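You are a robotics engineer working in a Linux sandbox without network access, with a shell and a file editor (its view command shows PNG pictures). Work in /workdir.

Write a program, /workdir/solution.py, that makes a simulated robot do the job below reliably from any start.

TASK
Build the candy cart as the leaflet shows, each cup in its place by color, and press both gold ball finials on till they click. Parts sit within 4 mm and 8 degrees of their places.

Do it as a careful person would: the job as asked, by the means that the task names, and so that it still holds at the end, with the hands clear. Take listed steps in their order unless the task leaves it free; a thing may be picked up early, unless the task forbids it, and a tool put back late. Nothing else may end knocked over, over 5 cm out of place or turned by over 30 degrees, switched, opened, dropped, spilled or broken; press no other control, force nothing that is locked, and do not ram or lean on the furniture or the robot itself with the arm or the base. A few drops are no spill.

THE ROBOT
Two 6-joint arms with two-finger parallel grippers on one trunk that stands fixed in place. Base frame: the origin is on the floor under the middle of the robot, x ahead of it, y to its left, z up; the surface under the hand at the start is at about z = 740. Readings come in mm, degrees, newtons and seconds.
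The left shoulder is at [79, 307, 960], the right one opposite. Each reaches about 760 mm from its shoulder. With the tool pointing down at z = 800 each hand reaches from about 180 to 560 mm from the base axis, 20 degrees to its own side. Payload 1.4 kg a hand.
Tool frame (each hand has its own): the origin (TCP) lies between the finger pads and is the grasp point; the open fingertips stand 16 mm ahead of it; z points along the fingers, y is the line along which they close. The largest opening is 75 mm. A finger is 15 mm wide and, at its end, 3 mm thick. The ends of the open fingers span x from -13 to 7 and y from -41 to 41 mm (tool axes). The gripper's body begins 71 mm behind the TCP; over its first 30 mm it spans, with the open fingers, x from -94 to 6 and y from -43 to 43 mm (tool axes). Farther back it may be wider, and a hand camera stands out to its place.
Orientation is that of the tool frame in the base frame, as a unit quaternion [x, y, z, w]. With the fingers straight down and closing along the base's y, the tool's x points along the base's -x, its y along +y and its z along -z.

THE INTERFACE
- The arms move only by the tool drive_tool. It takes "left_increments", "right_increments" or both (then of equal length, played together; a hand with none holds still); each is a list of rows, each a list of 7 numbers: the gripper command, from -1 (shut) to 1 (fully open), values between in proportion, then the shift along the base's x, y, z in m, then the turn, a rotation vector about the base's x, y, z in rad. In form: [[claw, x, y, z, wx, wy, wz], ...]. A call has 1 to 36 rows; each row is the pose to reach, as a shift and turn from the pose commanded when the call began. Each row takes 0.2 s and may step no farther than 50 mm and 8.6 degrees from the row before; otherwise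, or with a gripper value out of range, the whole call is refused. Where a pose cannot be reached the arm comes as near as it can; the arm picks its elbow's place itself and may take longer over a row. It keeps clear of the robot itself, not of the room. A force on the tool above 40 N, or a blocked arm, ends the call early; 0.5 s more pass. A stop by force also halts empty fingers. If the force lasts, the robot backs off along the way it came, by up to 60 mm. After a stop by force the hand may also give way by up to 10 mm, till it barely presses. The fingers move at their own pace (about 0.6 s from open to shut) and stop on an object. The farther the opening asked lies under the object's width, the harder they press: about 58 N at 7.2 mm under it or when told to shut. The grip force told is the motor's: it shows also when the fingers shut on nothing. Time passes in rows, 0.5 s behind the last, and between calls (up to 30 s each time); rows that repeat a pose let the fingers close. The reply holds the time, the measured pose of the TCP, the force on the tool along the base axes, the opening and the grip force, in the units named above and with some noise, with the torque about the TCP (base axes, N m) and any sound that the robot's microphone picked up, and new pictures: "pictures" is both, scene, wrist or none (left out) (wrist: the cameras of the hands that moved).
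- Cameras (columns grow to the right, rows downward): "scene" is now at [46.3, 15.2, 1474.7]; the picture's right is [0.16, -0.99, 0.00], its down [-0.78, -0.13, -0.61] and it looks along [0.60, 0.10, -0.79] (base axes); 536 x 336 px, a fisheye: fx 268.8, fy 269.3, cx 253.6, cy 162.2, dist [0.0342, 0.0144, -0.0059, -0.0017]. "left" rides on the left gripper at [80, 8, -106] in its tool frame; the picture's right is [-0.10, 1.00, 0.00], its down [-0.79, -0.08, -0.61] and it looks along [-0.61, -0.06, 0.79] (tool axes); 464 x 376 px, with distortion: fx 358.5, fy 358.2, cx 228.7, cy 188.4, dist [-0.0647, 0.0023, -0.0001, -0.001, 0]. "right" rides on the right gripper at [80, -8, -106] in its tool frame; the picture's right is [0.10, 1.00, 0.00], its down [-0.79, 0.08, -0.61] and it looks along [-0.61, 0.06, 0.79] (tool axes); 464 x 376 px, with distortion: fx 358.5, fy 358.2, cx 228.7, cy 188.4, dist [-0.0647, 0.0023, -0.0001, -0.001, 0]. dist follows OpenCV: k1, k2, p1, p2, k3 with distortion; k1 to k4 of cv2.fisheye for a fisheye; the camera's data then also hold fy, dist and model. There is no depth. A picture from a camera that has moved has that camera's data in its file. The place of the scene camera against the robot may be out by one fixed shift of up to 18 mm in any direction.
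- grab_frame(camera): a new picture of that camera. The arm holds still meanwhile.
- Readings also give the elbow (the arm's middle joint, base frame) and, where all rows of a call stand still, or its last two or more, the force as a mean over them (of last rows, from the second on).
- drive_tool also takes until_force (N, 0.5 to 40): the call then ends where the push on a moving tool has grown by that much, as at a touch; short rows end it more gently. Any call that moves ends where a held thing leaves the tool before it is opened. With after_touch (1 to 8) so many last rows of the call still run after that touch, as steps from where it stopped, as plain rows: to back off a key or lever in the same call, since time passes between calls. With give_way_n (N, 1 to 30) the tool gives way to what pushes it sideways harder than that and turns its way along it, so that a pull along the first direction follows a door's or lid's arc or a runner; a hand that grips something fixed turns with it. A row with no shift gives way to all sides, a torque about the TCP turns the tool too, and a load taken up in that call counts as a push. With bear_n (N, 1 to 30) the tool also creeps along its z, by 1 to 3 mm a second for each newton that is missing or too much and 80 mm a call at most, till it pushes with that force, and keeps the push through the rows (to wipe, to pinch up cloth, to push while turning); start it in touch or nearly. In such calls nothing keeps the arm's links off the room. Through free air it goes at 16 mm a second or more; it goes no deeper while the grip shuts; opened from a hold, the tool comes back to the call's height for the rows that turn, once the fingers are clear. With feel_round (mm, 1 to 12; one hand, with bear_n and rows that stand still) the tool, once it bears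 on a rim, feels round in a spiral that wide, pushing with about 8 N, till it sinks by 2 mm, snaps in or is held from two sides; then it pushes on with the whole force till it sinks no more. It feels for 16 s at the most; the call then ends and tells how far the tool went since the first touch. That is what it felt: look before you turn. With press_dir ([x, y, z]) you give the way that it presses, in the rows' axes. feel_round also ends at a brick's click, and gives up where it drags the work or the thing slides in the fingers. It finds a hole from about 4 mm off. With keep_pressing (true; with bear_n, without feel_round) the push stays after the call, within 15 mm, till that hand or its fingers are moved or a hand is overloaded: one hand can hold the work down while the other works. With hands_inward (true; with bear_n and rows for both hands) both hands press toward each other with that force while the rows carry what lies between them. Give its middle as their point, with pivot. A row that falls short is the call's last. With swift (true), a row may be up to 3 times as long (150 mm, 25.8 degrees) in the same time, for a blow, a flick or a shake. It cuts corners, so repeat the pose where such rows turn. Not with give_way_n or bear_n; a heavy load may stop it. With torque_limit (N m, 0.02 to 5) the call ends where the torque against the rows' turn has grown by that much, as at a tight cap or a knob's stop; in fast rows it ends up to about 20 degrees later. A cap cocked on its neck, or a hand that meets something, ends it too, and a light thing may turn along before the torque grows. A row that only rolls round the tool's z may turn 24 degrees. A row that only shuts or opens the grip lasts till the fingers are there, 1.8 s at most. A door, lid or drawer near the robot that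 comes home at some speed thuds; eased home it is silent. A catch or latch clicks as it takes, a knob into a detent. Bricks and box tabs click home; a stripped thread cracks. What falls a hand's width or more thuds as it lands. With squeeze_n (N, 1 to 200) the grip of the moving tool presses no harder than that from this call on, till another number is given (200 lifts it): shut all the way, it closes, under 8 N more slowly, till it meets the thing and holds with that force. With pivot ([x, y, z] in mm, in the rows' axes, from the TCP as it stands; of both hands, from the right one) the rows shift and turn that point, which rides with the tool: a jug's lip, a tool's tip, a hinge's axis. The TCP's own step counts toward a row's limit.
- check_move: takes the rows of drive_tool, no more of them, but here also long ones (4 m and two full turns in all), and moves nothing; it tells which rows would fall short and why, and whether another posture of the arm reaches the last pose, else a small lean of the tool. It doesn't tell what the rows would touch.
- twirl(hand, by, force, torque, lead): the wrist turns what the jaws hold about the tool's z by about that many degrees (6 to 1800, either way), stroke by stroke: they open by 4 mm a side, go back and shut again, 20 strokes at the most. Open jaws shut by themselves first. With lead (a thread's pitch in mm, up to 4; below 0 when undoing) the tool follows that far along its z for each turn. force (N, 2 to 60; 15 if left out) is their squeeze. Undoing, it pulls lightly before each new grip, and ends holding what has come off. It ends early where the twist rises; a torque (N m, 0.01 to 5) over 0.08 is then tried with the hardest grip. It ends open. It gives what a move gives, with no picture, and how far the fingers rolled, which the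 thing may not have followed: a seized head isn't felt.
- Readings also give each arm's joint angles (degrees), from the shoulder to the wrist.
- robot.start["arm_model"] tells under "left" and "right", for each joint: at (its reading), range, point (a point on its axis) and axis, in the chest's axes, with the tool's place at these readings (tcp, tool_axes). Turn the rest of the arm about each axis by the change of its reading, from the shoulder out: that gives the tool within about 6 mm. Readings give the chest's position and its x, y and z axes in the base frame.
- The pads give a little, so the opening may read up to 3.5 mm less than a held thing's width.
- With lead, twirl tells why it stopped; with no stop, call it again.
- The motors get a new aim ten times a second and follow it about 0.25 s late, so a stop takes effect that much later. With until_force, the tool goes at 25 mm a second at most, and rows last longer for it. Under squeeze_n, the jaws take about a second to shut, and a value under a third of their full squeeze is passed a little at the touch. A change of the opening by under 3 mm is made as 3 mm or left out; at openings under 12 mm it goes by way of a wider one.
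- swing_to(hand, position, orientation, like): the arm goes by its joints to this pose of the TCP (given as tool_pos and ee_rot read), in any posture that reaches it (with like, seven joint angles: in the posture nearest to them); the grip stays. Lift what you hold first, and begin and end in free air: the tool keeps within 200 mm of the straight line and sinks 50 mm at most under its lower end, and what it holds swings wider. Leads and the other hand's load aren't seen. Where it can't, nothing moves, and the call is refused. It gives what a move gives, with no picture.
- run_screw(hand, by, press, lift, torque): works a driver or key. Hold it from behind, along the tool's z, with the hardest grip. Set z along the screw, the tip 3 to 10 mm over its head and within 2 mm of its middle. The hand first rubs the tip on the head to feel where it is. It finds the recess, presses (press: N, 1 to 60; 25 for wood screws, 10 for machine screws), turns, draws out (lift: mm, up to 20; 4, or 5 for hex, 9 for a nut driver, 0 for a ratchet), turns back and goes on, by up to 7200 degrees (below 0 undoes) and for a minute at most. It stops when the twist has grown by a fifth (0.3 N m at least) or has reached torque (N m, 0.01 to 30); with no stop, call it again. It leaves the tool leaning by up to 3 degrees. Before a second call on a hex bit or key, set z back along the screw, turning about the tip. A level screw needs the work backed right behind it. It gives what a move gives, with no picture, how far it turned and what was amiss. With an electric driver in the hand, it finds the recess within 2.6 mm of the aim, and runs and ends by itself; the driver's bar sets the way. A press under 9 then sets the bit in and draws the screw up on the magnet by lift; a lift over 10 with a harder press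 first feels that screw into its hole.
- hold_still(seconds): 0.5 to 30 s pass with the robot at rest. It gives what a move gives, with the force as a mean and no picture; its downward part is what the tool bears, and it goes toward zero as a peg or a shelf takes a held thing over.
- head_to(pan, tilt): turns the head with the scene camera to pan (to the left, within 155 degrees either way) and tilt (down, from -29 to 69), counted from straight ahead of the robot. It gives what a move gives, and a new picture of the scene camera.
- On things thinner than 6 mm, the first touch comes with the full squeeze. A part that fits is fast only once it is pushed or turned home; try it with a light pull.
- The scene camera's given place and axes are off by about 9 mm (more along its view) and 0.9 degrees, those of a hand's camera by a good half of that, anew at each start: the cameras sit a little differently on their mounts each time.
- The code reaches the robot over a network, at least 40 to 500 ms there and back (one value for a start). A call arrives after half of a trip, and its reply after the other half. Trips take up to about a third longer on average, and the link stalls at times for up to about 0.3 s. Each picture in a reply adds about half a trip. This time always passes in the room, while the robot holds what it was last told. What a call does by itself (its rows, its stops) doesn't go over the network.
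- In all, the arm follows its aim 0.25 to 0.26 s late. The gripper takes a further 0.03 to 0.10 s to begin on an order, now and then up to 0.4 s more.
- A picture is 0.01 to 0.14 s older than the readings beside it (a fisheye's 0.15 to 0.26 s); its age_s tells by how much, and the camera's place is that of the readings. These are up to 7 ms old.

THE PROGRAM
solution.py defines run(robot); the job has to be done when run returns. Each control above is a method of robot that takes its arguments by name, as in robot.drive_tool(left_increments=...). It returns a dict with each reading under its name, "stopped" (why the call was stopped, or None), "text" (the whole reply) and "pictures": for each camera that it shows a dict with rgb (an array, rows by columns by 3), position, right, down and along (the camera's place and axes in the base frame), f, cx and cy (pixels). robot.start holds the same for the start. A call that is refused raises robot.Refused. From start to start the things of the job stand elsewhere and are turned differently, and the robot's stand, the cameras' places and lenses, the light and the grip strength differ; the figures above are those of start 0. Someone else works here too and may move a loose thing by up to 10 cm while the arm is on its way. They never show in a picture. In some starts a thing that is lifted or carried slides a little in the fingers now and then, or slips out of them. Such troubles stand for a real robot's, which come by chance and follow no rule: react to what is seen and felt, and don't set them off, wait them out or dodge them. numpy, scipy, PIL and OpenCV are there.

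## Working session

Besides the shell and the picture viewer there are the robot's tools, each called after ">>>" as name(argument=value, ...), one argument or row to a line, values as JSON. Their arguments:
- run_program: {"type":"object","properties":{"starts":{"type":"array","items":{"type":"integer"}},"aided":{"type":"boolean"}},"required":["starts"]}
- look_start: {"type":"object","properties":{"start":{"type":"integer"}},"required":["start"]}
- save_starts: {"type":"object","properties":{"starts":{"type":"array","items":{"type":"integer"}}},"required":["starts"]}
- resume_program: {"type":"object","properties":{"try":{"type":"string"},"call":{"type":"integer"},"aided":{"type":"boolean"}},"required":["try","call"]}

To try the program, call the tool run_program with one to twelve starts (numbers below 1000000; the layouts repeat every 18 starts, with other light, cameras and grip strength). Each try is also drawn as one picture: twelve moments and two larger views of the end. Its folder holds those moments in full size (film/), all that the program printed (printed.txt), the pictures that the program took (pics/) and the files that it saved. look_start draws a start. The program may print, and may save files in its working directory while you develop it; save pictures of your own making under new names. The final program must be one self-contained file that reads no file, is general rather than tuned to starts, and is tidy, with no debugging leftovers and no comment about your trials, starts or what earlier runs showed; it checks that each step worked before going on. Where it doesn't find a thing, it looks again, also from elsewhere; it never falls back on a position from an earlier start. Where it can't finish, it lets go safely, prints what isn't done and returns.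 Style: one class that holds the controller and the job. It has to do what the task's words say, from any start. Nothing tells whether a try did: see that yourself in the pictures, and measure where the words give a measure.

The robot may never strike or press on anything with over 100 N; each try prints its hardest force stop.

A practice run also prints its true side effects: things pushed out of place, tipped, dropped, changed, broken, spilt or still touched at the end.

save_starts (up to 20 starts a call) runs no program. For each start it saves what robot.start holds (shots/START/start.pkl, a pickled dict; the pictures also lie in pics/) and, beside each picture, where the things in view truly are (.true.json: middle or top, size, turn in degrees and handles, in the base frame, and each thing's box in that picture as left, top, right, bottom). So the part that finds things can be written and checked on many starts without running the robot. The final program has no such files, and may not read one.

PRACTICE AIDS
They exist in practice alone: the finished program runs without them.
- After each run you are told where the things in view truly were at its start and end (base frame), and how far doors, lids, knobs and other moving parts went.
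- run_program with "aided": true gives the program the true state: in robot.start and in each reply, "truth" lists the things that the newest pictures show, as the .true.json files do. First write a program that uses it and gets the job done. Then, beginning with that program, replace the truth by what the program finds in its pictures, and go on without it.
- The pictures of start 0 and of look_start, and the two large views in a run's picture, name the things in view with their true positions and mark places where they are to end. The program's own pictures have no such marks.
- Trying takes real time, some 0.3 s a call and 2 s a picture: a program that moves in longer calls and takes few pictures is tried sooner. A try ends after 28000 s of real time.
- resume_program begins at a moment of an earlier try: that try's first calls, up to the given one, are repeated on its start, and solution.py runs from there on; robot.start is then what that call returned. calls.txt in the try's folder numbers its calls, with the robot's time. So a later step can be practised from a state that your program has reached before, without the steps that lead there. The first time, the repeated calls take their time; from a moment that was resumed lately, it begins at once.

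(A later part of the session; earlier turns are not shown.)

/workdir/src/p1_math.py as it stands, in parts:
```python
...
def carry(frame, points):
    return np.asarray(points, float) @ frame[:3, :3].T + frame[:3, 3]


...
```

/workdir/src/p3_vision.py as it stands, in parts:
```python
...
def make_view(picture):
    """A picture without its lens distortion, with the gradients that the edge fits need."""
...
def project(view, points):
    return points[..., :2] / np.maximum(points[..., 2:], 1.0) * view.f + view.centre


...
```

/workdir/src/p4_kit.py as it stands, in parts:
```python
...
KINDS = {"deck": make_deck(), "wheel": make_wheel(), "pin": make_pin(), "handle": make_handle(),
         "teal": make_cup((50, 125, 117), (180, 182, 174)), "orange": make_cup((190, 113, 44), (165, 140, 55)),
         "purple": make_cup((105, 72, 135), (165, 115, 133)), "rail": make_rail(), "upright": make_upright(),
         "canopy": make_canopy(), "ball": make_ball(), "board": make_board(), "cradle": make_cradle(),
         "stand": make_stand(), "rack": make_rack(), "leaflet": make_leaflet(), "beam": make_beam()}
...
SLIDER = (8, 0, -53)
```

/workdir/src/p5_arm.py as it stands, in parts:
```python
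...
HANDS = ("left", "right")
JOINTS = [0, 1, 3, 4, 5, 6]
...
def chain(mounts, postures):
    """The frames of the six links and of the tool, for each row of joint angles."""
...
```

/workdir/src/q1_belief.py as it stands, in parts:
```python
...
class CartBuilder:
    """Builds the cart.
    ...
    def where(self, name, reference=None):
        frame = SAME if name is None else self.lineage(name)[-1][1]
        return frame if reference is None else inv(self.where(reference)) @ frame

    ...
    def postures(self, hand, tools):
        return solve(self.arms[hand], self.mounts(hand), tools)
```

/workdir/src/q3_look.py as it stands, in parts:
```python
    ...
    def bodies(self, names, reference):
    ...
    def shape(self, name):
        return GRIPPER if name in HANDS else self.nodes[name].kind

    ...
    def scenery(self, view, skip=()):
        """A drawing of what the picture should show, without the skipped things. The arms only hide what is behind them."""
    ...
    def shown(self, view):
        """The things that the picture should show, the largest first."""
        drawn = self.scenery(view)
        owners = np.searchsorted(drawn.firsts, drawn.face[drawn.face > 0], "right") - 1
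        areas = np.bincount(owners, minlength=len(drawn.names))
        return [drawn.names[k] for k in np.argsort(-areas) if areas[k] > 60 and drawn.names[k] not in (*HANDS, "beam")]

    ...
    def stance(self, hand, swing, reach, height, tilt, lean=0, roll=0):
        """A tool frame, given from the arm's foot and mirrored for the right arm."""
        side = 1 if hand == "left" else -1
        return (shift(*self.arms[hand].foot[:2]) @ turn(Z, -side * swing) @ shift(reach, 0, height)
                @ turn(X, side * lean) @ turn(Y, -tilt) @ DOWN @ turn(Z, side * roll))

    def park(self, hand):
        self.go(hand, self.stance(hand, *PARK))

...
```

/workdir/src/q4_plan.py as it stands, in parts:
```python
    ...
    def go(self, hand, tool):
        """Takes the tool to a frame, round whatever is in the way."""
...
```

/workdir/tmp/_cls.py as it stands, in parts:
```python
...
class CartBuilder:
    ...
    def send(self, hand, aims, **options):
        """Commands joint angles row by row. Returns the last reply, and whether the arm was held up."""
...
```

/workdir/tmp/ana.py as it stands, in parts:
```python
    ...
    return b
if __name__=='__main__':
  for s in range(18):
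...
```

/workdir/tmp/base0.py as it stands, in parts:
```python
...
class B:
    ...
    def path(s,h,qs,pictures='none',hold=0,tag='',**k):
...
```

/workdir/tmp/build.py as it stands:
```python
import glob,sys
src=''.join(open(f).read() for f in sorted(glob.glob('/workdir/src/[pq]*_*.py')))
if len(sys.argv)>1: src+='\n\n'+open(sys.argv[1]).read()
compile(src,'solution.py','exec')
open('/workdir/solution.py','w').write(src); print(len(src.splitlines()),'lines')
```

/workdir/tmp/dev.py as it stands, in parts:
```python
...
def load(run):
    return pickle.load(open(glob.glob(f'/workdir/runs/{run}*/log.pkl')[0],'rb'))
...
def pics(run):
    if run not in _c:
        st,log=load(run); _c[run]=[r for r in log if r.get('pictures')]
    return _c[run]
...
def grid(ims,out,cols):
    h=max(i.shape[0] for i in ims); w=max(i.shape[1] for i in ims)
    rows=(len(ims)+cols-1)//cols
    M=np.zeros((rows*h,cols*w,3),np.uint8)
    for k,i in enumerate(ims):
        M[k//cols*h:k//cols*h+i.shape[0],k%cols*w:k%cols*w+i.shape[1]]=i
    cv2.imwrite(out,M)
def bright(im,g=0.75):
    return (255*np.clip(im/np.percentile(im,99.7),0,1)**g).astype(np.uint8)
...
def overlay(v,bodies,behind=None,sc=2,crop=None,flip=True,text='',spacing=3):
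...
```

```bash
cd /workdir/tmp; cat > a_rep.py <<'EOF'
from dev import *
out,mounts=pickle.load(open(sys.argv[1],'rb'))
print(out[1][3:])
for o in out:
    t=o[0]
    if t[0]=='q': print('q',o[1],'up',o[2]); continue
    if t[0] in('in','vin','step') and (t[0]!='step' or t[1]==0):
        print(t[0],*t[1:],o[2]-o[1],chain(mounts,o[2])[0,6,:3,3]-chain(mounts,o[1])[0,6,:3,3])
EOF
python3 a_rep.py ../runs/021_start1/rep.pkl | cut -c1-110 | head -105
```

```text
(array([41.7, 27.3,  0. , 82.5, 53.4, 92.5,  2.8]), [376.2, -25.0, 925.3], [-0.327, 0.934, 0.036, 0.143], [0.5
q [40.15 29.42 84.69 50.8  90.04  0.15] up [ 0.   -0.66 -4.71  5.38  0.    0.  ]
in 0 3 1 0 [ 0.29 -1.15 -0.45  0.23  0.23  0.46] [ 0.6   2.93 10.06]
in 0 3 1 1 [ 0.37 -1.07 -0.35  0.12  0.43  0.26] [0.6  2.73 9.06]
in 0 3 1 2 [ 0.33 -1.19 -0.56  0.45  0.41  0.22] [ 0.6   2.33 10.76]
in 0 3 1 3 [ 0.3  -1.03  0.   -0.1   0.49  0.31] [0.45 1.69 7.21]
in 0 3 1 4 [ 0.31 -0.83 -0.81  0.56  0.26  0.48] [0.71 3.05 9.35]
in 0 3 1 5 [ 0.22 -0.88 -1.35  0.91  0.19  0.28] [ 2.07  3.43 12.08]
in 0 3 2 0 [ 0.18 -0.88 -0.4   0.27  0.15  0.1 ] [0.7  1.83 7.96]
in 0 3 2 1 [ 0.25 -0.85 -0.21 -0.17  0.3   0.52] [1.1  2.73 6.96]
in 0 3 2 2 [ 0.25 -0.78 -0.49  0.18  0.36  0.51] [1.1  2.43 7.66]
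in 0 3 2 3 [ 0.29 -0.66 -0.88  0.37  0.38  0.31] [1.85 3.19 8.61]
in 0 3 2 4 [ 0.45 -0.91 -0.34  0.11  0.43  0.49] [0.11 3.25 7.85]
in 0 3 2 5 [ 0.34 -0.49 -1.05  0.56  0.48  0.5 ] [1.67 3.33 8.08]
in 0 3 4 0 [ 0.15 -0.93 -0.09 -0.12  0.45  0.18] [1.5  1.13 6.96]
in 0 3 4 1 [ 0.28 -0.9  -0.04  0.02  0.8   0.48] [0.7  0.73 6.46]
in 0 3 4 2 [ 0.27 -0.32 -0.95  0.71  0.38  0.21] [0.9  2.13 6.46]
in 0 3 4 3 [ 0.35 -0.64 -0.62  0.48  0.76  0.48] [0.85 1.69 7.21]
in 0 3 4 4 [ 0.22 -0.43 -0.8   0.7   0.4   0.42] [0.61 1.55 6.45]
in 0 3 4 5 [ 0.07 -0.86 -0.16  0.11  0.28  0.37] [0.97 0.83 6.68]
in 0 3 10 0 [ 0.37 -0.8  -0.12  0.    0.81  0.46] [0.6  1.43 6.16]
in 0 3 10 1 [ 0.17 -0.4  -0.41  0.2   0.26  0.23] [0.8  1.53 4.66]
in 0 3 10 2 [ 0.21 -0.8  -0.37  0.39  0.45  0.24] [0.5  0.93 7.16]
in 0 3 10 3 [ 0.08 -0.64 -0.18  0.07  0.15  0.02] [0.85 0.89 5.21]
in 0 3 10 4 [ 0.41 -0.77 -0.25 -0.    0.75  0.51] [0.81 2.25 6.55]
in 0 3 10 5 [ 0.33 -0.63 -0.66  0.6   0.59  0.37] [0.47 1.63 7.18]
in 0 2 2 0 [ 0.3  -0.78 -0.74  0.22  0.08  0.49] [1.2  4.03 8.86]
in 0 2 2 1 [ 0.19 -0.57 -1.19  0.94  0.34  0.24] [1.5  2.03 9.26]
in 0 2 2 2 [ 0.16 -0.49 -1.    0.43  0.04  0.1 ] [2.   3.23 7.96]
in 0 2 2 3 [ 0.11 -0.63 -0.9   0.53  0.13  0.06] [1.85 2.19 8.41]
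in 0 2 2 4 [ 0.24 -0.6  -0.35  0.12  0.25  0.3 ] [0.61 2.15 5.75]
in 0 2 2 5 [ 0.48 -0.7  -0.83  0.65  0.45  0.5 ] [-0.03  3.33  8.48]
in 0 5 3 0 [ 0.2  -0.88 -0.08  0.14  0.35  0.25] [0.1  0.93 6.46]
in 0 5 3 1 [ 0.1  -0.69 -0.33  0.24  0.42  0.13] [1.3  0.53 6.26]
in 0 5 3 2 [ 0.25 -0.26 -1.05  0.74  0.39  0.29] [1.2  2.23 6.46]
in 0 5 3 3 [ 0.26 -0.61 -0.42  0.3   0.56  0.15] [0.85 1.19 6.11]
in 0 5 3 4 [ 0.3  -0.59 -1.09  0.85  0.64  0.42] [1.41 2.05 8.85]
in 0 5 3 5 [ 0.27 -0.7  -0.39  0.25  0.51  0.29] [0.77 1.63 6.58]
vin 0 0 3 0 [-0.01 -0.35 -0.56  0.26  0.14  0.32] [1.7  1.13 4.96]
vin 0 0 3 1 [-0.02 -0.45 -0.06  0.16  0.27  0.3 ] [ 0.5  -0.47  3.36]
vin 0 0 3 2 [-0.07 -0.39 -0.3   0.19  0.19  0.25] [1.4  0.03 4.06]
vin 0 3 3 3 [-0.07 -0.23 -0.68  0.42  0.19  0.25] [1.96 0.52 4.68]
vin 0 6 3 4 [-0.08 -0.23 -0.62  0.35  0.19  0.25] [1.95 0.43 4.4 ]
vin 0 9 3 5 [-0.07 -0.04 -0.36  0.27  0.16  0.15] [ 1.07 -0.25  1.91]
vin 0 12 3 6 [-0.16 -0.04 -0.54  0.29  0.09  0.18] [ 1.91 -0.1   2.72]
vin 0 0 3 7 [-0.1  -0.38 -0.39  0.27  0.18  0.23] [ 1.6  -0.07  4.36]
vin 0 0 8 0 [-0.15 -0.33 -0.34  0.39  0.09  0.19] [ 1.1  -0.67  3.76]
vin 0 0 8 1 [-0.05 -0.38 -0.27  0.16  0.18  0.17] [1.3  0.13 3.86]
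vin 0 0 8 2 [-0.12 -0.38 -0.41  0.29  0.18  0.21] [ 1.7  -0.17  4.46]
vin 0 3 8 3 [-0.14 -0.27 -0.57  0.56  0.09  0.2 ] [ 1.26 -0.38  4.38]
vin 0 6 8 4 [-0.08 -0.24 -0.27  0.12  0.15  0.25] [1.35 0.03 2.9 ]
vin 0 9 8 5 [-0.17 -0.15 -0.34  0.21  0.08  0.17] [ 1.57 -0.45  2.61]
vin 0 12 8 6 [-0.02 -0.17 -0.35  0.23  0.11  0.21] [0.81 0.3  2.72]
vin 0 0 8 7 [-0.04 -0.39 -0.4   0.29  0.18  0.18] [1.3  0.23 4.46]
step 0 1 [-0.14  0.27  0.85 -0.31  0.04  0.03] [-1.49 -2.7  -5.78]
step 0 2 [-0.12  0.24  0.69 -0.12  0.04  0.05] [-1.61 -2.61 -4.88]
step 0 3 [-0.11  0.23  0.46  0.13  0.04  0.06] [-1.62 -2.52 -3.77]
step 0 4 [-0.17  0.12  0.42  0.16  0.08  0.1 ] [-1.23 -2.83 -2.87]
step 0 5 [-0.09  0.16  0.12  0.32  0.14  0.17] [-0.94 -2.04 -1.77]
step 0 6 [-0.11  0.    0.15  0.2   0.11  0.16] [-0.54 -1.74 -0.77]
step 0 7 [-0.15  0.07 -0.21  0.38  0.15  0.23] [ 0.36 -1.44  0.43]
step 0 8 [-0.04 -0.03 -0.25  0.26  0.13  0.18] [ 0.46 -0.34  1.33]
step 0 9 [-0.08  0.01 -0.54  0.39  0.16  0.14] [ 1.26 -0.14  2.33]
step 0 10 [-0.11 -0.08 -0.29  0.23  0.17  0.22] [ 1.07 -0.53  1.83]
step 0 11 [-0.1  -0.16 -0.15  0.16  0.17  0.23] [ 0.78 -0.72  1.73]
step 0 12 [-0.09 -0.04 -0.45  0.24  0.21  0.23] [ 1.59 -0.11  2.32]
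step 0 13 [-0.12 -0.23 -0.16  0.14  0.2   0.2 ] [ 1.11 -0.8   2.32]
step 0 14 [-0.15 -0.14 -0.24  0.24  0.14  0.07] [ 1.12 -0.98  2.02]
step 0 15 [-0.02 -0.13 -0.44  0.3   0.11  0.21] [0.94 0.43 2.92]
step 0 16 [-0.18 -0.17 -0.32  0.2   0.08  0.16] [ 1.57 -0.55  2.61]
step 0 17 [-0.15 -0.21 -0.44  0.37  0.09  0.19] [ 1.39 -0.42  3.41]
step 0 18 [-0.16 -0.18 -0.44  0.33  0.09  0.18] [ 1.52 -0.4   3.2 ]
step 0 19 [-0.05 -0.17 -0.5   0.39  0.1   0.18] [1.05 0.23 3.4 ]
step 0 20 [-0.04 -0.15 -0.53  0.4   0.1   0.19] [1.09 0.35 3.39]
step 0 21 [-0.08 -0.21 -0.67  0.59  0.11  0.25] [1.22 0.09 4.39]
step 0 22 [-0.11 -0.36 -0.41  0.38  0.14  0.22] [ 1.26 -0.28  4.28]
step 0 23 [-0.08 -0.29 -0.54  0.34  0.19  0.24] [1.8  0.25 4.47]
step 0 24 [-0.12 -0.41 -0.39  0.16  0.11  0.22] [1.95 0.29 4.67]
step 0 25 [-0.08 -0.44 -0.23  0.17  0.19  0.24] [ 1.3  -0.17  4.06]
q [20.09 27.84 95.15 66.91 89.98  0.09] up [ 0.   -1.48 -3.68  5.16 -0.    0.  ]
in 1 3 1 0 [ 0.5  -1.01  0.01 -0.24  0.12  0.76] [1.12 3.44 4.53]
in 1 3 1 1 [ 0.59 -0.84 -0.51  0.16  0.34  0.75] [2.12 3.64 5.73]
in 1 3 1 2 [ 0.57 -1.1   0.09 -0.08  0.32  0.72] [0.32 2.84 4.93]
in 1 3 1 3 [ 0.26 -1.24 -0.1   0.11  0.31  0.19] [1.48 1.16 6.41]
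in 1 3 1 4 [ 0.26 -1.02 -0.56  0.23  0.35  0.08] [3.14 1.58 6.77]
in 1 3 1 5 [ 0.66 -0.71 -0.76  0.27  0.51  0.39] [2.99 3.51 5.83]
in 1 3 2 0 [ 0.33 -0.33 -0.77  0.49  0.38  0.61] [2.12 1.94 4.43]
in 1 3 2 1 [ 0.26 -0.62 -0.35  0.11  0.33  0.41] [1.92 1.44 4.13]
in 1 3 2 2 [ 0.01 -0.47 -0.55  0.37  0.22  0.05] [2.22 0.24 4.33]
in 1 3 2 3 [ 0.27 -0.92 -0.22  0.05  0.37  0.55] [1.88 1.46 5.11]
in 1 3 2 4 [ 0.18 -0.11 -1.14  0.61  0.46  0.13] [3.74 1.08 4.47]
in 1 3 2 5 [ 0.28 -0.3  -0.75  0.29  0.46  0.35] [2.99 1.51 3.83]
in 1 3 4 0 [ 0.14 -0.34 -0.81  0.4   0.33  0.3 ] [3.02 1.14 4.43]
in 1 3 4 1 [ 0.15 -0.54 -0.51  0.3   0.33  0.31] [2.12 0.84 4.43]
in 1 3 4 2 [ 0.23 -0.26 -0.79  0.42  0.28  0.5 ] [2.52 1.74 4.03]
in 1 3 4 3 [ 0.42 -0.47 -0.42  0.15  0.41  0.59] [1.68 2.16 3.61]
in 1 3 4 4 [ 0.29 -0.49 -0.72  0.47  0.44  0.46] [2.34 1.48 4.97]
in 1 3 4 5 [ 0.33 -0.79 -0.49  0.42  0.46  0.51] [1.69 1.41 5.73]
in 1 3 10 0 [ 0.19 -0.59 -0.39  0.15  0.57  0.25] [2.32 0.34 4.13]
in 1 3 10 1 [ 0.18 -0.42 -0.52  0.19  0.33  0.22] [2.42 1.04 3.73]
in 1 3 10 2 [ 0.08 -0.38 -0.63  0.12  0.24  0.34] [3.22 1.14 3.73]
in 1 3 10 3 [-0.01 -0.26 -0.87  0.35  0.25  0.15] [3.68 0.66 4.11]
in 1 3 10 4 [ 0.13 -0.46 -0.58  0.19  0.49  0.3 ] [3.04 0.58 4.07]
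in 1 3 10 5 [-0.03 -0.33 -0.88  0.35  0.5   0.39] [4.09 0.11 4.43]
in 1 2 2 0 [-0.01 -0.57 -0.72  0.33  0.51  0.05] [ 3.62 -0.26  5.23]
```

```bash
cd /workdir/tmp; cat > a_rep2.py <<'EOF'
from dev import *
out,mounts=pickle.load(open(sys.argv[1],'rb'))
for o in out:
    t=o[0]
    if t[0]=='step' and t[1]==1 or t[:4]==('in',1,3,4) or t[:4]==('back',1,3,4):
        print(*t,o[1],o[3][JOINTS],o[2]-o[3][JOINTS],o[4],o[6])
EOF
python3 a_rep2.py ../runs/021_start1/rep.pkl; ls /workdir/tmp/*.py | tr '\n' ' '
```

```text
back 1 3 4 0 [21.89 24.84 92.15 69.91 92.98  3.09] [21.4 26.1 92.4 69.5 92.5  2.7] [-0.03  0.04 -0.12  0.12  0.01 -0.07] [344.2, -194.4, 901.3] [-0.4, 0.0, -0.7]
in 1 3 4 0 [20.09 27.84 95.15 66.91 89.98  0.09] [20.2 27.4 94.5 67.2 90.3  0.4] [ 0.03  0.1  -0.15  0.1   0.01 -0.01] [341.6, -196.8, 885.5] [0.9, 0.2, 0.1]
back 1 3 4 1 [21.89 24.84 92.15 69.91 92.98  3.09] [21.1 25.6 93.  69.4 92.4  2.5] [-0.04 -0.02 -0.05  0.06 -0.08  0.03] [342.5, -196.3, 901.9] [0.0, -0.3, -1.0]
in 1 3 4 1 [20.09 27.84 95.15 66.91 89.98  0.09] [20.2 27.2 94.7 67.1 90.3  0.4] [ 0.03  0.1  -0.06  0.1   0.01 -0.  ] [340.7, -197.1, 885.5] [-0.9, 0.4, 0.2]
back 1 3 4 2 [21.89 24.84 92.15 69.91 92.98  3.09] [21.6 25.7 92.8 69.6 92.5  2.9] [-0.07  0.02 -0.08  0.01 -0.02 -0.  ] [342.1, -194.0, 902.1] [-0.2, -0.2, -0.9]
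in 1 3 4 2 [20.09 27.84 95.15 66.91 89.98  0.09] [20.3 27.5 94.5 67.1 90.3  0.5] [ 0.02  0.08 -0.14  0.23 -0.03  0.09] [341.1, -196.2, 885.1] [0.1, 0.4, 0.4]
back 1 3 4 3 [22.02 24.97 92.28 70.04 93.11  3.22] [21.8 26.4 92.7 69.7 92.7  3.2] [-0.04  0.02 -0.1   0.08 -0.07  0.07] [341.0, -193.3, 899.2] [-0.4, -0.3, -0.6]
in 1 3 4 3 [20.22 27.97 95.28 67.04 90.11  0.22] [20.6 27.5 94.9 67.1 90.5  0.8] [ 0.03  0.   -0.04  0.09  0.02  0.01] [338.8, -195.9, 883.9] [-0.3, 0.3, 0.3]
back 1 3 4 4 [22.15 25.1  92.41 70.17 93.24  3.35] [21.9 26.3 92.7 69.7 92.6  3. ] [-0.01 -0.05  0.06 -0.01  0.06  0.04] [340.6, -193.0, 899.5] [-0.5, -0.5, -0.4]
in 1 3 4 4 [20.35 28.1  95.41 67.17 90.24  0.35] [20.6 27.6 94.8 67.5 90.6  0.8] [ 0.03  0.01 -0.11  0.14  0.08  0.01] [338.0, -196.7, 884.5] [-0.1, 0.0, 0.5]
back 1 3 4 5 [22.28 25.23 92.54 70.3  93.37  3.48] [22.1 25.6 93.9 69.6 92.9  3.3] [ 0.01  0.01 -0.01  0.02 -0.02 -0.01] [335.8, -194.2, 899.3] [-0.5, -0.5, -0.8]
in 1 3 4 5 [20.48 28.23 95.54 67.3  90.37  0.48] [20.8 27.4 95.2 67.6 90.8  1. ] [ 0.    0.04 -0.15  0.12  0.04 -0.01] [335.9, -196.9, 884.5] [-0.3, 0.0, 0.6]
step 1 1 [20.09 26.42 91.62 71.86 89.98  0.09] [20.  27.5 91.8 71.7 90.2 -0.1] [-0.02  0.06 -0.11  0.03 -0.03 -0.03] [338.5, -199.3, 899.0] [-0.4, 0.4, -0.6]
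step 1 2 [20.09 26.48 91.76 71.66 89.98  0.09] [20.  27.5 91.8 71.7 90.2 -0.1] [-0.   -0.03 -0.07 -0.02 -0.01 -0.01] [338.6, -199.2, 899.3] [0.8, -0.4, -0.5]
step 1 3 [20.09 26.54 91.91 71.45 89.98  0.09] [20.  27.5 91.8 71.6 90.2 -0.1] [-0.   -0.03 -0.06  0.06 -0.01 -0.01] [338.6, -199.2, 899.2] [-1.2, 0.6, -0.1]
step 1 4 [20.09 26.6  92.06 71.24 89.98  0.09] [20.  27.5 91.8 71.6 90.2 -0.1] [ 0.01 -0.01 -0.05  0.04 -0.02  0.  ] [338.6, -199.1, 899.1] [0.5, 0.0, -0.3]
step 1 5 [20.09 26.66 92.21 71.04 89.98  0.09] [20.  27.5 91.8 71.5 90.2 -0.1] [ 0.03  0.01 -0.08  0.03  0.    0.02] [339.1, -198.9, 898.9] [0.3, 0.5, -0.3]
step 1 6 [20.09 26.72 92.35 70.83 89.98  0.09] [20.  27.5 91.8 71.3 90.2 -0.1] [ 0.05  0.07 -0.12  0.1   0.02  0.04] [339.7, -198.6, 898.5] [0.1, 0.5, 0.8]
step 1 7 [20.09 26.78 92.5  70.62 89.98  0.09] [20.  27.5 91.8 71.1 90.2 -0.1] [ 0.04  0.07 -0.09  0.03  0.06  0.06] [340.6, -198.4, 898.0] [0.4, 0.7, -0.7]
step 1 8 [20.09 26.84 92.65 70.42 89.98  0.09] [20.  27.5 91.8 71.1 90.2 -0.1] [ 0.01  0.05 -0.08  0.04  0.06  0.03] [340.6, -198.6, 898.1] [0.7, 1.0, 0.4]
step 1 9 [20.09 26.9  92.79 70.21 89.98  0.09] [20.  27.5 91.8 70.8 90.2 -0.1] [ 0.01 -0.01  0.03 -0.06  0.01  0.02] [341.6, -198.1, 897.5] [0.6, 0.8, 0.4]
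step 1 10 [20.09 26.96 92.94 70.   89.98  0.09] [20.  27.5 91.8 70.8 90.2 -0.1] [-0.04 -0.01  0.03 -0.06  0.02 -0.03] [341.7, -198.4, 897.5] [-0.3, 0.3, -0.4]
step 1 11 [20.09 27.01 93.09 69.8  89.98  0.09] [20.  27.5 92.1 70.4 90.2 -0.1] [ 0.08 -0.02 -0.02 -0.02  0.02  0.09] [341.6, -197.7, 896.3] [0.3, -0.3, -1.1]
step 1 12 [20.09 27.07 93.24 69.59 89.98  0.09] [20.1 27.5 92.3 70.1 90.2 -0.1] [ 0.   -0.04  0.07  0.01  0.02 -0.  ] [341.2, -197.8, 895.2] [0.8, 0.2, 0.5]
step 1 13 [20.09 27.13 93.38 69.38 89.98  0.09] [20.  27.5 92.5 70.  90.2 -0.1] [ 0.02 -0.01 -0.03 -0.02  0.03  0.03] [341.3, -198.2, 894.6] [0.9, -0.6, 0.4]
step 1 14 [20.09 27.19 93.53 69.18 89.98  0.09] [20.  27.5 92.7 69.7 90.2 -0.1] [-0.02  0.09 -0.1   0.05  0.03 -0.01] [341.5, -198.4, 893.4] [0.5, 0.6, 0.5]
step 1 15 [20.09 27.25 93.68 68.97 89.98  0.09] [20.  27.5 92.8 69.6 90.2 -0.1] [ 0.02  0.16 -0.2   0.09  0.03  0.03] [341.6, -198.1, 893.0] [0.0, 0.4, 0.4]
step 1 16 [20.09 27.31 93.83 68.77 89.98  0.09] [20.  27.6 92.9 69.3 90.2 -0.1] [ 0.04  0.04 -0.1   0.09  0.04  0.05] [341.7, -198.0, 892.1] [0.7, 0.6, 1.1]
step 1 17 [20.09 27.37 93.97 68.56 89.98  0.09] [19.9 27.6 93.  69.2 90.2 -0.1] [ 0.09 -0.01 -0.08 -0.    0.07 -0.  ] [342.0, -198.3, 891.7] [0.5, 0.4, 0.8]
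step 1 18 [20.09 27.43 94.12 68.35 89.98  0.09] [20.  27.6 93.1 68.9 90.2 -0.1] [-0.03 -0.08  0.03  0.03 -0.02 -0.02] [342.0, -198.1, 891.1] [-0.1, -0.5, -0.5]
step 1 19 [20.09 27.49 94.27 68.15 89.98  0.09] [20.  27.6 93.5 68.7 90.2 -0.1] [-0.   -0.07 -0.02 -0.02 -0.04  0.  ] [341.1, -198.2, 889.7] [1.0, -0.2, -0.1]
step 1 20 [20.09 27.55 94.41 67.94 89.98  0.09] [20.1 27.6 93.6 68.5 90.2 -0.1] [-0.09  0.05 -0.1   0.05 -0.04 -0.09] [341.4, -198.1, 888.9] [0.4, -1.2, 0.5]
step 1 21 [20.09 27.61 94.56 67.73 89.98  0.09] [20.  27.6 93.7 68.3 90.2 -0.1] [-0.07 -0.07  0.02 -0.09 -0.1  -0.07] [341.8, -198.2, 888.4] [-0.2, -0.7, 0.7]
step 1 22 [20.09 27.66 94.71 67.53 89.98  0.09] [20.  27.6 93.7 68.2 90.2 -0.1] [-0.06  0.01 -0.08  0.03 -0.11 -0.06] [342.1, -198.0, 888.3] [0.0, -0.1, 0.6]
step 1 23 [20.09 27.72 94.86 67.32 89.98  0.09] [20.  27.6 94.  67.9 90.2 -0.1] [-0.02  0.02 -0.11  0.04 -0.11 -0.02] [341.7, -197.9, 887.1] [1.0, -0.1, 1.4]
step 1 24 [20.09 27.78 95.   67.11 89.98  0.09] [20.  27.6 94.1 67.5 90.2 -0.1] [ 0.02  0.11 -0.13  0.16 -0.1   0.02] [342.2, -197.5, 886.0] [1.1, 0.4, 0.6]
step 1 25 [20.09 27.84 95.15 66.91 89.98  0.09] [20.  27.7 94.1 67.5 90.2 -0.1] [ 0.   -0.05 -0.03  0.   -0.08  0.  ] [342.4, -197.6, 885.8] [-0.3, 0.6, 0.9]
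/workdir/tmp/_cls.py /workdir/tmp/a_rep.py /workdir/tmp/a_rep2.py /workdir/tmp/ana.py /workdir/tmp/ana2.py /workdir/tmp/ana3.py /workdir/tmp/base0.py /workdir/tmp/build.py /workdir/tmp/cal1.py /workdir/tmp/cal2.py /workdir/tmp/cal3.py /workdir/tmp/cal4.py /workdir/tmp/cal5.py /workdir/tmp/cal6.py /workdir/tmp/det.py /workdir/tmp/dev.py /workdir/tmp/dry.py /workdir/tmp/fine1.py /workdir/tmp/kin.py /workdir/tmp/layouts.py /workdir/tmp/lib.py /workdir/tmp/m_deck.py /workdir/tmp/m_deck2.py /workdir/tmp/m_finger.py /workdir/tmp/m_finger2.py /workdir/tmp/m_more.py /workdir/tmp/m_more2.py /workdir/tmp/m_parts.py /workdir/tmp/mock.py /workdir/tmp/mont.py /workdir/tmp/show.py /workdir/tmp/stiff.py /workdir/tmp/surv.py /workdir/tmp/t.py /workdir/tmp/x_dev.py /workdir/tmp/x_rep.py /workdir/tmp/x_survey.py /workdir/tmp/zoom.py 
```

```bash
cd /workdir/tmp; cat > x_rep.py <<'EOF'
import pickle
def run(robot):
    b = CartBuilder(robot); out = []
    b.park('left')
    hand = 'right'; arm = b.arms[hand]
    def mv(aims, tag, **o):
        r = b.send(hand, aims, **o); out.append((tag, np.array(aims[-1]), arm.posture.copy(), np.array(r[hand + '_joint angles']), r[hand + '_tool_pos'], r[hand + '_ee_rot'], r[hand + '_ft_force']))
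    T = b.stance(hand, 20, 330, 880, 10); b.go(hand, T); q = b.postures(hand, T)[0][0]
    d = np.array([0.6, -1, -1, 1, 1, 1])
    for V in range(7):
        for k in range(9):
            mv([q + 4 * d], ('back', V, k))
            if V == 0: mv([q + 2 * d, q], ('in', V, k))
            if V == 1: mv([q + 2 * d, q + .6 * d], ('pre', V, k)); mv([q], ('in', V, k))
            if V == 2: mv([q + 2 * d] + list(np.linspace(q + .6 * d, q, 6)), ('in', V, k))
            if V == 3: mv([q + 2 * d] + [q] * 8, ('in', V, k))
            if V == 4 and k < 4:
                mv([q + 2 * d, q], ('in', V, k))
                for j in range(5): mv([q], ('still', V, k))
            if V == 5 and k < 2:
                mv([q + 2 * d], ('pre', V, k))
                for j in range(1, 21): mv([q + (2 - j / 10) * d], ('step', V, k))
            if V == 6: mv([q + 2 * d, q], ('in', V, k), until_force=30)
    pickle.dump((out, arm.mounts), open('rep.pkl', 'wb'))
EOF
python3 build.py x_rep.py
cat > a_rep.py <<'EOF'
from dev import *
out,mounts=pickle.load(open(sys.argv[1],'rb'))
G={}
for o in out: G.setdefault(o[0][:2],[]).append(np.r_[o[4]-chain(mounts,o[1])[0,6,:3,3],o[3][JOINTS]-o[1]])
for k,v in G.items():
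    v=np.array(v); print(k,len(v),'mean',v.mean(0),'sd',v.std(0))
for k in (('still',4),('step',5)):
    for r in G[k][:20]: print(k,r)
EOF
```

```text
1509 lines
```

>>> run_program(
  starts=[1],
)

```text
start 1: the program ran to its end; ended at 187 s after 185 calls; force stops 0; side effects: none; picture: runs/022_start1/film.png
truly, at the start (base frame, mm): plywood cart deck middle [393.0, 106.0, 784.0], turned -91.0 degrees; pink cart wheel middle [295.0, 407.0, 791.0], turned -90.0 degrees; white scalloped rail middle [355.0, 355.0, 765.0], turned -90.0 degrees; white cart upright middle [480.0, 400.0, 817.0], turned -90.0 degrees; pink cart wheel middle [295.0, 303.0, 791.0], turned -90.0 degrees; gold axle pin middle [277.0, -374.0, 754.0], turned -107.0 degrees; white scalloped rail middle [415.0, 355.0, 765.0], turned -90.0 degrees; white cart upright middle [480.0, 310.0, 817.0], turned -90.0 degrees; teal candy cup middle [454.0, -96.0, 757.0], turned 171.0 degrees; orange candy cup middle [345.0, -407.0, 757.0], turned -4.0 degrees; purple candy cup middle [385.0, -152.0, 757.0], turned 66.0 degrees; striped canopy middle [489.0, -258.0, 759.0], turned -90.0 degrees; candy chalkboard middle [285.0, -187.0, 784.0], turned -90.0 degrees; cart handle middle [275.0, 120.0, 761.0], turned 0.0 degrees; gold ball finial middle [264.0, -280.0, 751.0], turned 135.0 degrees; gold ball finial middle [390.0, -308.0, 751.0], turned 133.0 degrees
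truly, at the end (base frame, mm): plywood cart deck middle [393.0, 106.0, 784.0], turned -91.0 degrees; pink cart wheel middle [295.0, 407.0, 791.0], turned -90.0 degrees; white scalloped rail middle [355.0, 355.0, 765.0], turned -90.0 degrees; white cart upright middle [480.0, 400.0, 817.0], turned -90.0 degrees; pink cart wheel middle [295.0, 303.0, 791.0], turned -90.0 degrees; gold axle pin middle [277.0, -374.0, 754.0], turned -107.0 degrees; white scalloped rail middle [415.0, 355.0, 765.0], turned -90.0 degrees; white cart upright middle [480.0, 310.0, 817.0], turned -90.0 degrees; teal candy cup middle [454.0, -96.0, 757.0], turned 171.0 degrees; orange candy cup middle [345.0, -407.0, 757.0], turned -4.0 degrees; purple candy cup middle [385.0, -152.0, 757.0], turned 66.0 degrees; striped canopy middle [489.0, -258.0, 759.0], turned -90.0 degrees; candy chalkboard middle [285.0, -187.0, 784.0], turned -90.0 degrees; cart handle middle [275.0, 120.0, 761.0], turned 0.0 degrees; gold ball finial middle [264.0, -280.0, 751.0], turned 135.0 degrees; gold ball finial middle [390.0, -308.0, 751.0], turned 133.0 degrees
```

```bash
cd /workdir/tmp; python3 a_rep.py ../runs/022_start1/rep.pkl
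```

```text
('back', 0) 9 mean [-2.47 -2.42 -7.96 -0.35  0.74  0.9  -0.48 -0.43 -0.44] sd [1.17 0.83 1.06 0.1  0.23 0.34 0.17 0.1  0.12]
('in', 0) 9 mean [ 1.63  1.2   4.67  0.26 -0.62 -0.28  0.14  0.41  0.31] sd [0.5  0.52 0.7  0.12 0.15 0.16 0.16 0.17 0.14]
('back', 1) 9 mean [-2.65 -1.56 -7.08 -0.25  0.72  0.71 -0.25 -0.39 -0.26] sd [1.33 0.81 1.26 0.11 0.38 0.33 0.25 0.1  0.14]
('pre', 1) 9 mean [ 1.79  1.57  5.84  0.32 -0.67 -0.54  0.4   0.41  0.37] sd [0.91 0.82 0.58 0.21 0.17 0.15 0.16 0.19 0.18]
('in', 1) 9 mean [ 1.54  1.21  5.44  0.27 -0.6  -0.48  0.44  0.42  0.31] sd [0.99 0.53 0.48 0.11 0.23 0.29 0.16 0.11 0.1 ]
('back', 2) 9 mean [-2.95 -1.68 -7.09 -0.23  0.68  0.78 -0.29 -0.43 -0.32] sd [0.92 0.8  0.8  0.14 0.26 0.31 0.16 0.16 0.16]
('in', 2) 9 mean [ 1.66  0.92  4.8   0.26 -0.61 -0.31  0.25  0.42  0.19] sd [0.38 0.32 0.64 0.05 0.14 0.14 0.07 0.13 0.09]
('back', 3) 9 mean [-1.99 -2.49 -6.49 -0.44  0.68  0.64 -0.28 -0.49 -0.54] sd [0.78 1.14 1.24 0.2  0.17 0.28 0.24 0.17 0.25]
('in', 3) 9 mean [ 1.87  0.4   4.61  0.14 -0.59 -0.32  0.24  0.42  0.18] sd [0.8  1.13 1.3  0.2  0.13 0.3  0.25 0.16 0.24]
('back', 4) 9 mean [-2.38 -0.66 -6.25 -0.15  0.89  0.34  0.04 -0.47 -0.25] sd [1.08 0.83 1.1  0.21 0.18 0.19 0.28 0.12 0.21]
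('in', 4) 4 mean [ 1.64  1.85  5.93  0.43 -0.67 -0.55  0.44  0.51  0.45] sd [0.74 0.65 0.9  0.2  0.11 0.19 0.23 0.13 0.17]
('still', 4) 20 mean [ 1.4   1.48  5.36  0.36 -0.61 -0.47  0.42  0.53  0.43] sd [0.83 0.54 1.01 0.2  0.16 0.16 0.21 0.17 0.15]
('back', 5) 9 mean [-3.51 -1.64 -7.64 -0.16  0.33  1.32 -0.71 -0.26 -0.32] sd [0.37 0.6  0.93 0.07 0.16 0.39 0.36 0.08 0.15]
('pre', 5) 2 mean [ 1.38  2.    6.51  0.36 -1.   -0.25  0.09  0.33  0.3 ] sd [0.85 0.2  0.4  0.05 0.35 0.5  0.4  0.05 0.  ]
('step', 5) 40 mean [ 0.97  1.14  3.7   0.35 -0.62 -0.05 -0.05  0.5   0.28] sd [0.63 0.35 1.05 0.08 0.17 0.24 0.23 0.12 0.13]
('back', 6) 9 mean [-2.29 -1.54 -7.82 -0.19  0.68  0.96 -0.66 -0.38 -0.46] sd [0.53 0.83 1.07 0.14 0.2  0.26 0.24 0.12 0.13]
('in', 6) 9 mean [ 1.48  1.72  3.68  0.38 -0.59 -0.07 -0.15  0.45  0.41] sd [0.52 0.59 0.8  0.1  0.13 0.17 0.23 0.08 0.1 ]
('still', 4) [ 2.54  0.92  6.81  0.11 -0.65 -0.75  0.69  0.28  0.2 ]
('still', 4) [ 2.44  0.92  6.01  0.11 -0.45 -0.75  0.59  0.28  0.2 ]
('still', 4) [ 2.44  0.82  5.91  0.11 -0.45 -0.75  0.59  0.28  0.2 ]
('still', 4) [ 2.44  0.82  5.91  0.11 -0.45 -0.75  0.59  0.28  0.2 ]
('still', 4) [ 2.44  0.82  5.91  0.11 -0.45 -0.75  0.59  0.28  0.2 ]
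('still', 4) [ 1.84  1.12  4.21  0.31 -0.45 -0.35  0.09  0.48  0.4 ]
('still', 4) [ 1.84  1.12  4.11  0.21 -0.45 -0.35  0.09  0.48  0.4 ]
('still', 4) [ 2.04  1.02  4.11  0.21 -0.45 -0.35  0.09  0.48  0.4 ]
('still', 4) [ 2.04  1.02  4.01  0.21 -0.45 -0.35  0.09  0.48  0.4 ]
('still', 4) [ 2.04  1.02  4.01  0.21 -0.45 -0.35  0.09  0.48  0.4 ]
('still', 4) [ 0.74  2.32  4.81  0.61 -0.65 -0.35  0.39  0.68  0.5 ]
('still', 4) [ 0.74  2.22  4.71  0.61 -0.65 -0.35  0.39  0.68  0.5 ]
('still', 4) [ 0.64  2.22  4.71  0.61 -0.65 -0.35  0.39  0.68  0.5 ]
('still', 4) [ 0.64  2.12  4.71  0.61 -0.65 -0.35  0.39  0.68  0.5 ]
('still', 4) [ 0.64  2.12  4.61  0.61 -0.65 -0.35  0.39  0.68  0.5 ]
('still', 4) [ 0.54  1.82  6.61  0.51 -0.85 -0.45  0.59  0.68  0.6 ]
('still', 4) [ 0.54  1.82  6.61  0.51 -0.85 -0.45  0.59  0.68  0.6 ]
('still', 4) [ 0.54  1.82  6.51  0.51 -0.85 -0.45  0.59  0.68  0.6 ]
('still', 4) [ 0.44  1.72  6.51  0.51 -0.85 -0.45  0.59  0.68  0.6 ]
('still', 4) [ 0.44  1.72  6.41  0.51 -0.85 -0.45  0.59  0.68  0.6 ]
('step', 5) [ 1.6   1.21  5.88  0.27 -0.55 -0.55  0.39  0.48  0.4 ]
('step', 5) [ 1.88  1.32  6.35  0.33 -0.65 -0.55  0.39  0.58  0.5 ]
('step', 5) [ 1.16  0.93  5.42  0.29 -0.65 -0.35  0.39  0.38  0.1 ]
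('step', 5) [ 1.24  0.75  5.69  0.25 -0.75 -0.35  0.29  0.48  0.1 ]
('step', 5) [ 1.02  0.96  4.76  0.31 -0.55 -0.35  0.29  0.38  0.2 ]
('step', 5) [ 1.11  0.67  4.72  0.27 -0.45 -0.45  0.39  0.48  0.3 ]
('step', 5) [ 1.3   0.39  4.89  0.23 -0.65 -0.35  0.29  0.58  0.3 ]
('step', 5) [ 1.59  1.    5.05  0.39 -0.65 -0.25  0.19  0.68  0.5 ]
('step', 5) [ 0.89  1.12  3.61  0.25 -0.45 -0.25  0.19  0.38  0.1 ]
('step', 5) [ 1.99  1.03  4.07  0.21 -0.55 -0.35 -0.01  0.38  0.2 ]
('step', 5) [ 0.99  0.85  3.83  0.27 -0.65 -0.05 -0.01  0.48  0.3 ]
('step', 5) [ 0.69  0.77  3.29  0.33 -0.75  0.15 -0.21  0.58  0.4 ]
('step', 5) [-0.2   0.79  1.95  0.39 -0.35  0.05 -0.01  0.58  0.5 ]
('step', 5) [-0.09  0.9   2.2   0.35 -0.35 -0.05  0.09  0.38  0.2 ]
('step', 5) [ 0.73  0.72  3.26  0.31 -0.55 -0.05  0.09  0.48  0.2 ]
('step', 5) [ 1.34  0.74  3.61  0.37 -0.55 -0.15  0.09  0.58  0.3 ]
('step', 5) [ 1.56  1.26  3.96  0.43 -0.55 -0.15 -0.11  0.68  0.4 ]
('step', 5) [ 1.79  1.48  4.01  0.49 -0.65 -0.05 -0.21  0.78  0.5 ]
('step', 5) [ 1.41  2.    3.26  0.55 -0.45 -0.15 -0.11  0.58  0.3 ]
('step', 5) [ 0.54  1.22  2.71  0.51 -0.55  0.15 -0.21  0.68  0.4 ]
```

```bash
cd /workdir/tmp; cat > see.py <<'EOF'
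"""see.py run n[:name,name][@crop] ... -> /tmp/see.png : pictures of a run with the belief after each drawn in"""
from dev import *
def belief(path):
    b=CartBuilder.__new__(CartBuilder); b.__dict__.update(pickle.load(open(path,'rb')))
    for n,x in b.nodes.items(): x.kind=KINDS[n.split()[0]] if x.kind else None
    return b
def rundir(r): return glob.glob(f'/workdir/runs/{r}*')[0]
def picture(run,n,which='post'):
    d=rundir(run); r=pickle.load(open(f'{d}/pic{n}.pkl','rb')); cam=list(r['pictures'])[0]
    b=belief(f'{d}/{which}{n}.pkl' if os.path.exists(f'{d}/{which}{n}.pkl') else f'{d}/pre{n}.pkl')
    v=make_view(r['pictures'][cam]); v.camera=(cam,'camera'); v.cam=cam; v.postures={h:a.posture for h,a in b.arms.items()}
    if cam in HANDS: v.valid[int(project(v,carry(b.where(cam,v.camera),SLIDER))[1]):]=False
    return b,v
if __name__=='__main__':
    ims=[]
    for a in sys.argv[2:]:
        a,_,crop=a.partition('@'); n,_,names=a.partition(':')
        b,v=picture(sys.argv[1],int(n)); names=names.replace('_',' ').split(',') if names else b.shown(v)
        if names==['none']: im=np.ascontiguousarray(bright(v.image)[...,::-1]); im=im if v.cam=='scene' else np.ascontiguousarray(im[::-1,::-1])
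        else: im=overlay(v,b.bodies(names,v.camera),b.scenery(v,names),sc=3 if crop else 1,crop=int(crop) if crop else None,text=n,spacing=4)
        s=min(1,620/max(im.shape[:2])); ims.append(cv2.resize(im,None,fx=s,fy=s,interpolation=cv2.INTER_AREA))
    grid(ims,'/tmp/see.png',min(len(ims),3 if max(i.shape[1] for i in ims)<500 else 2))
EOF
python3 see.py 020 349:teal@20 356:teal@20 284:pin_1@40 290:wheel_2,pin_1@10
```

```text
(no output)
```

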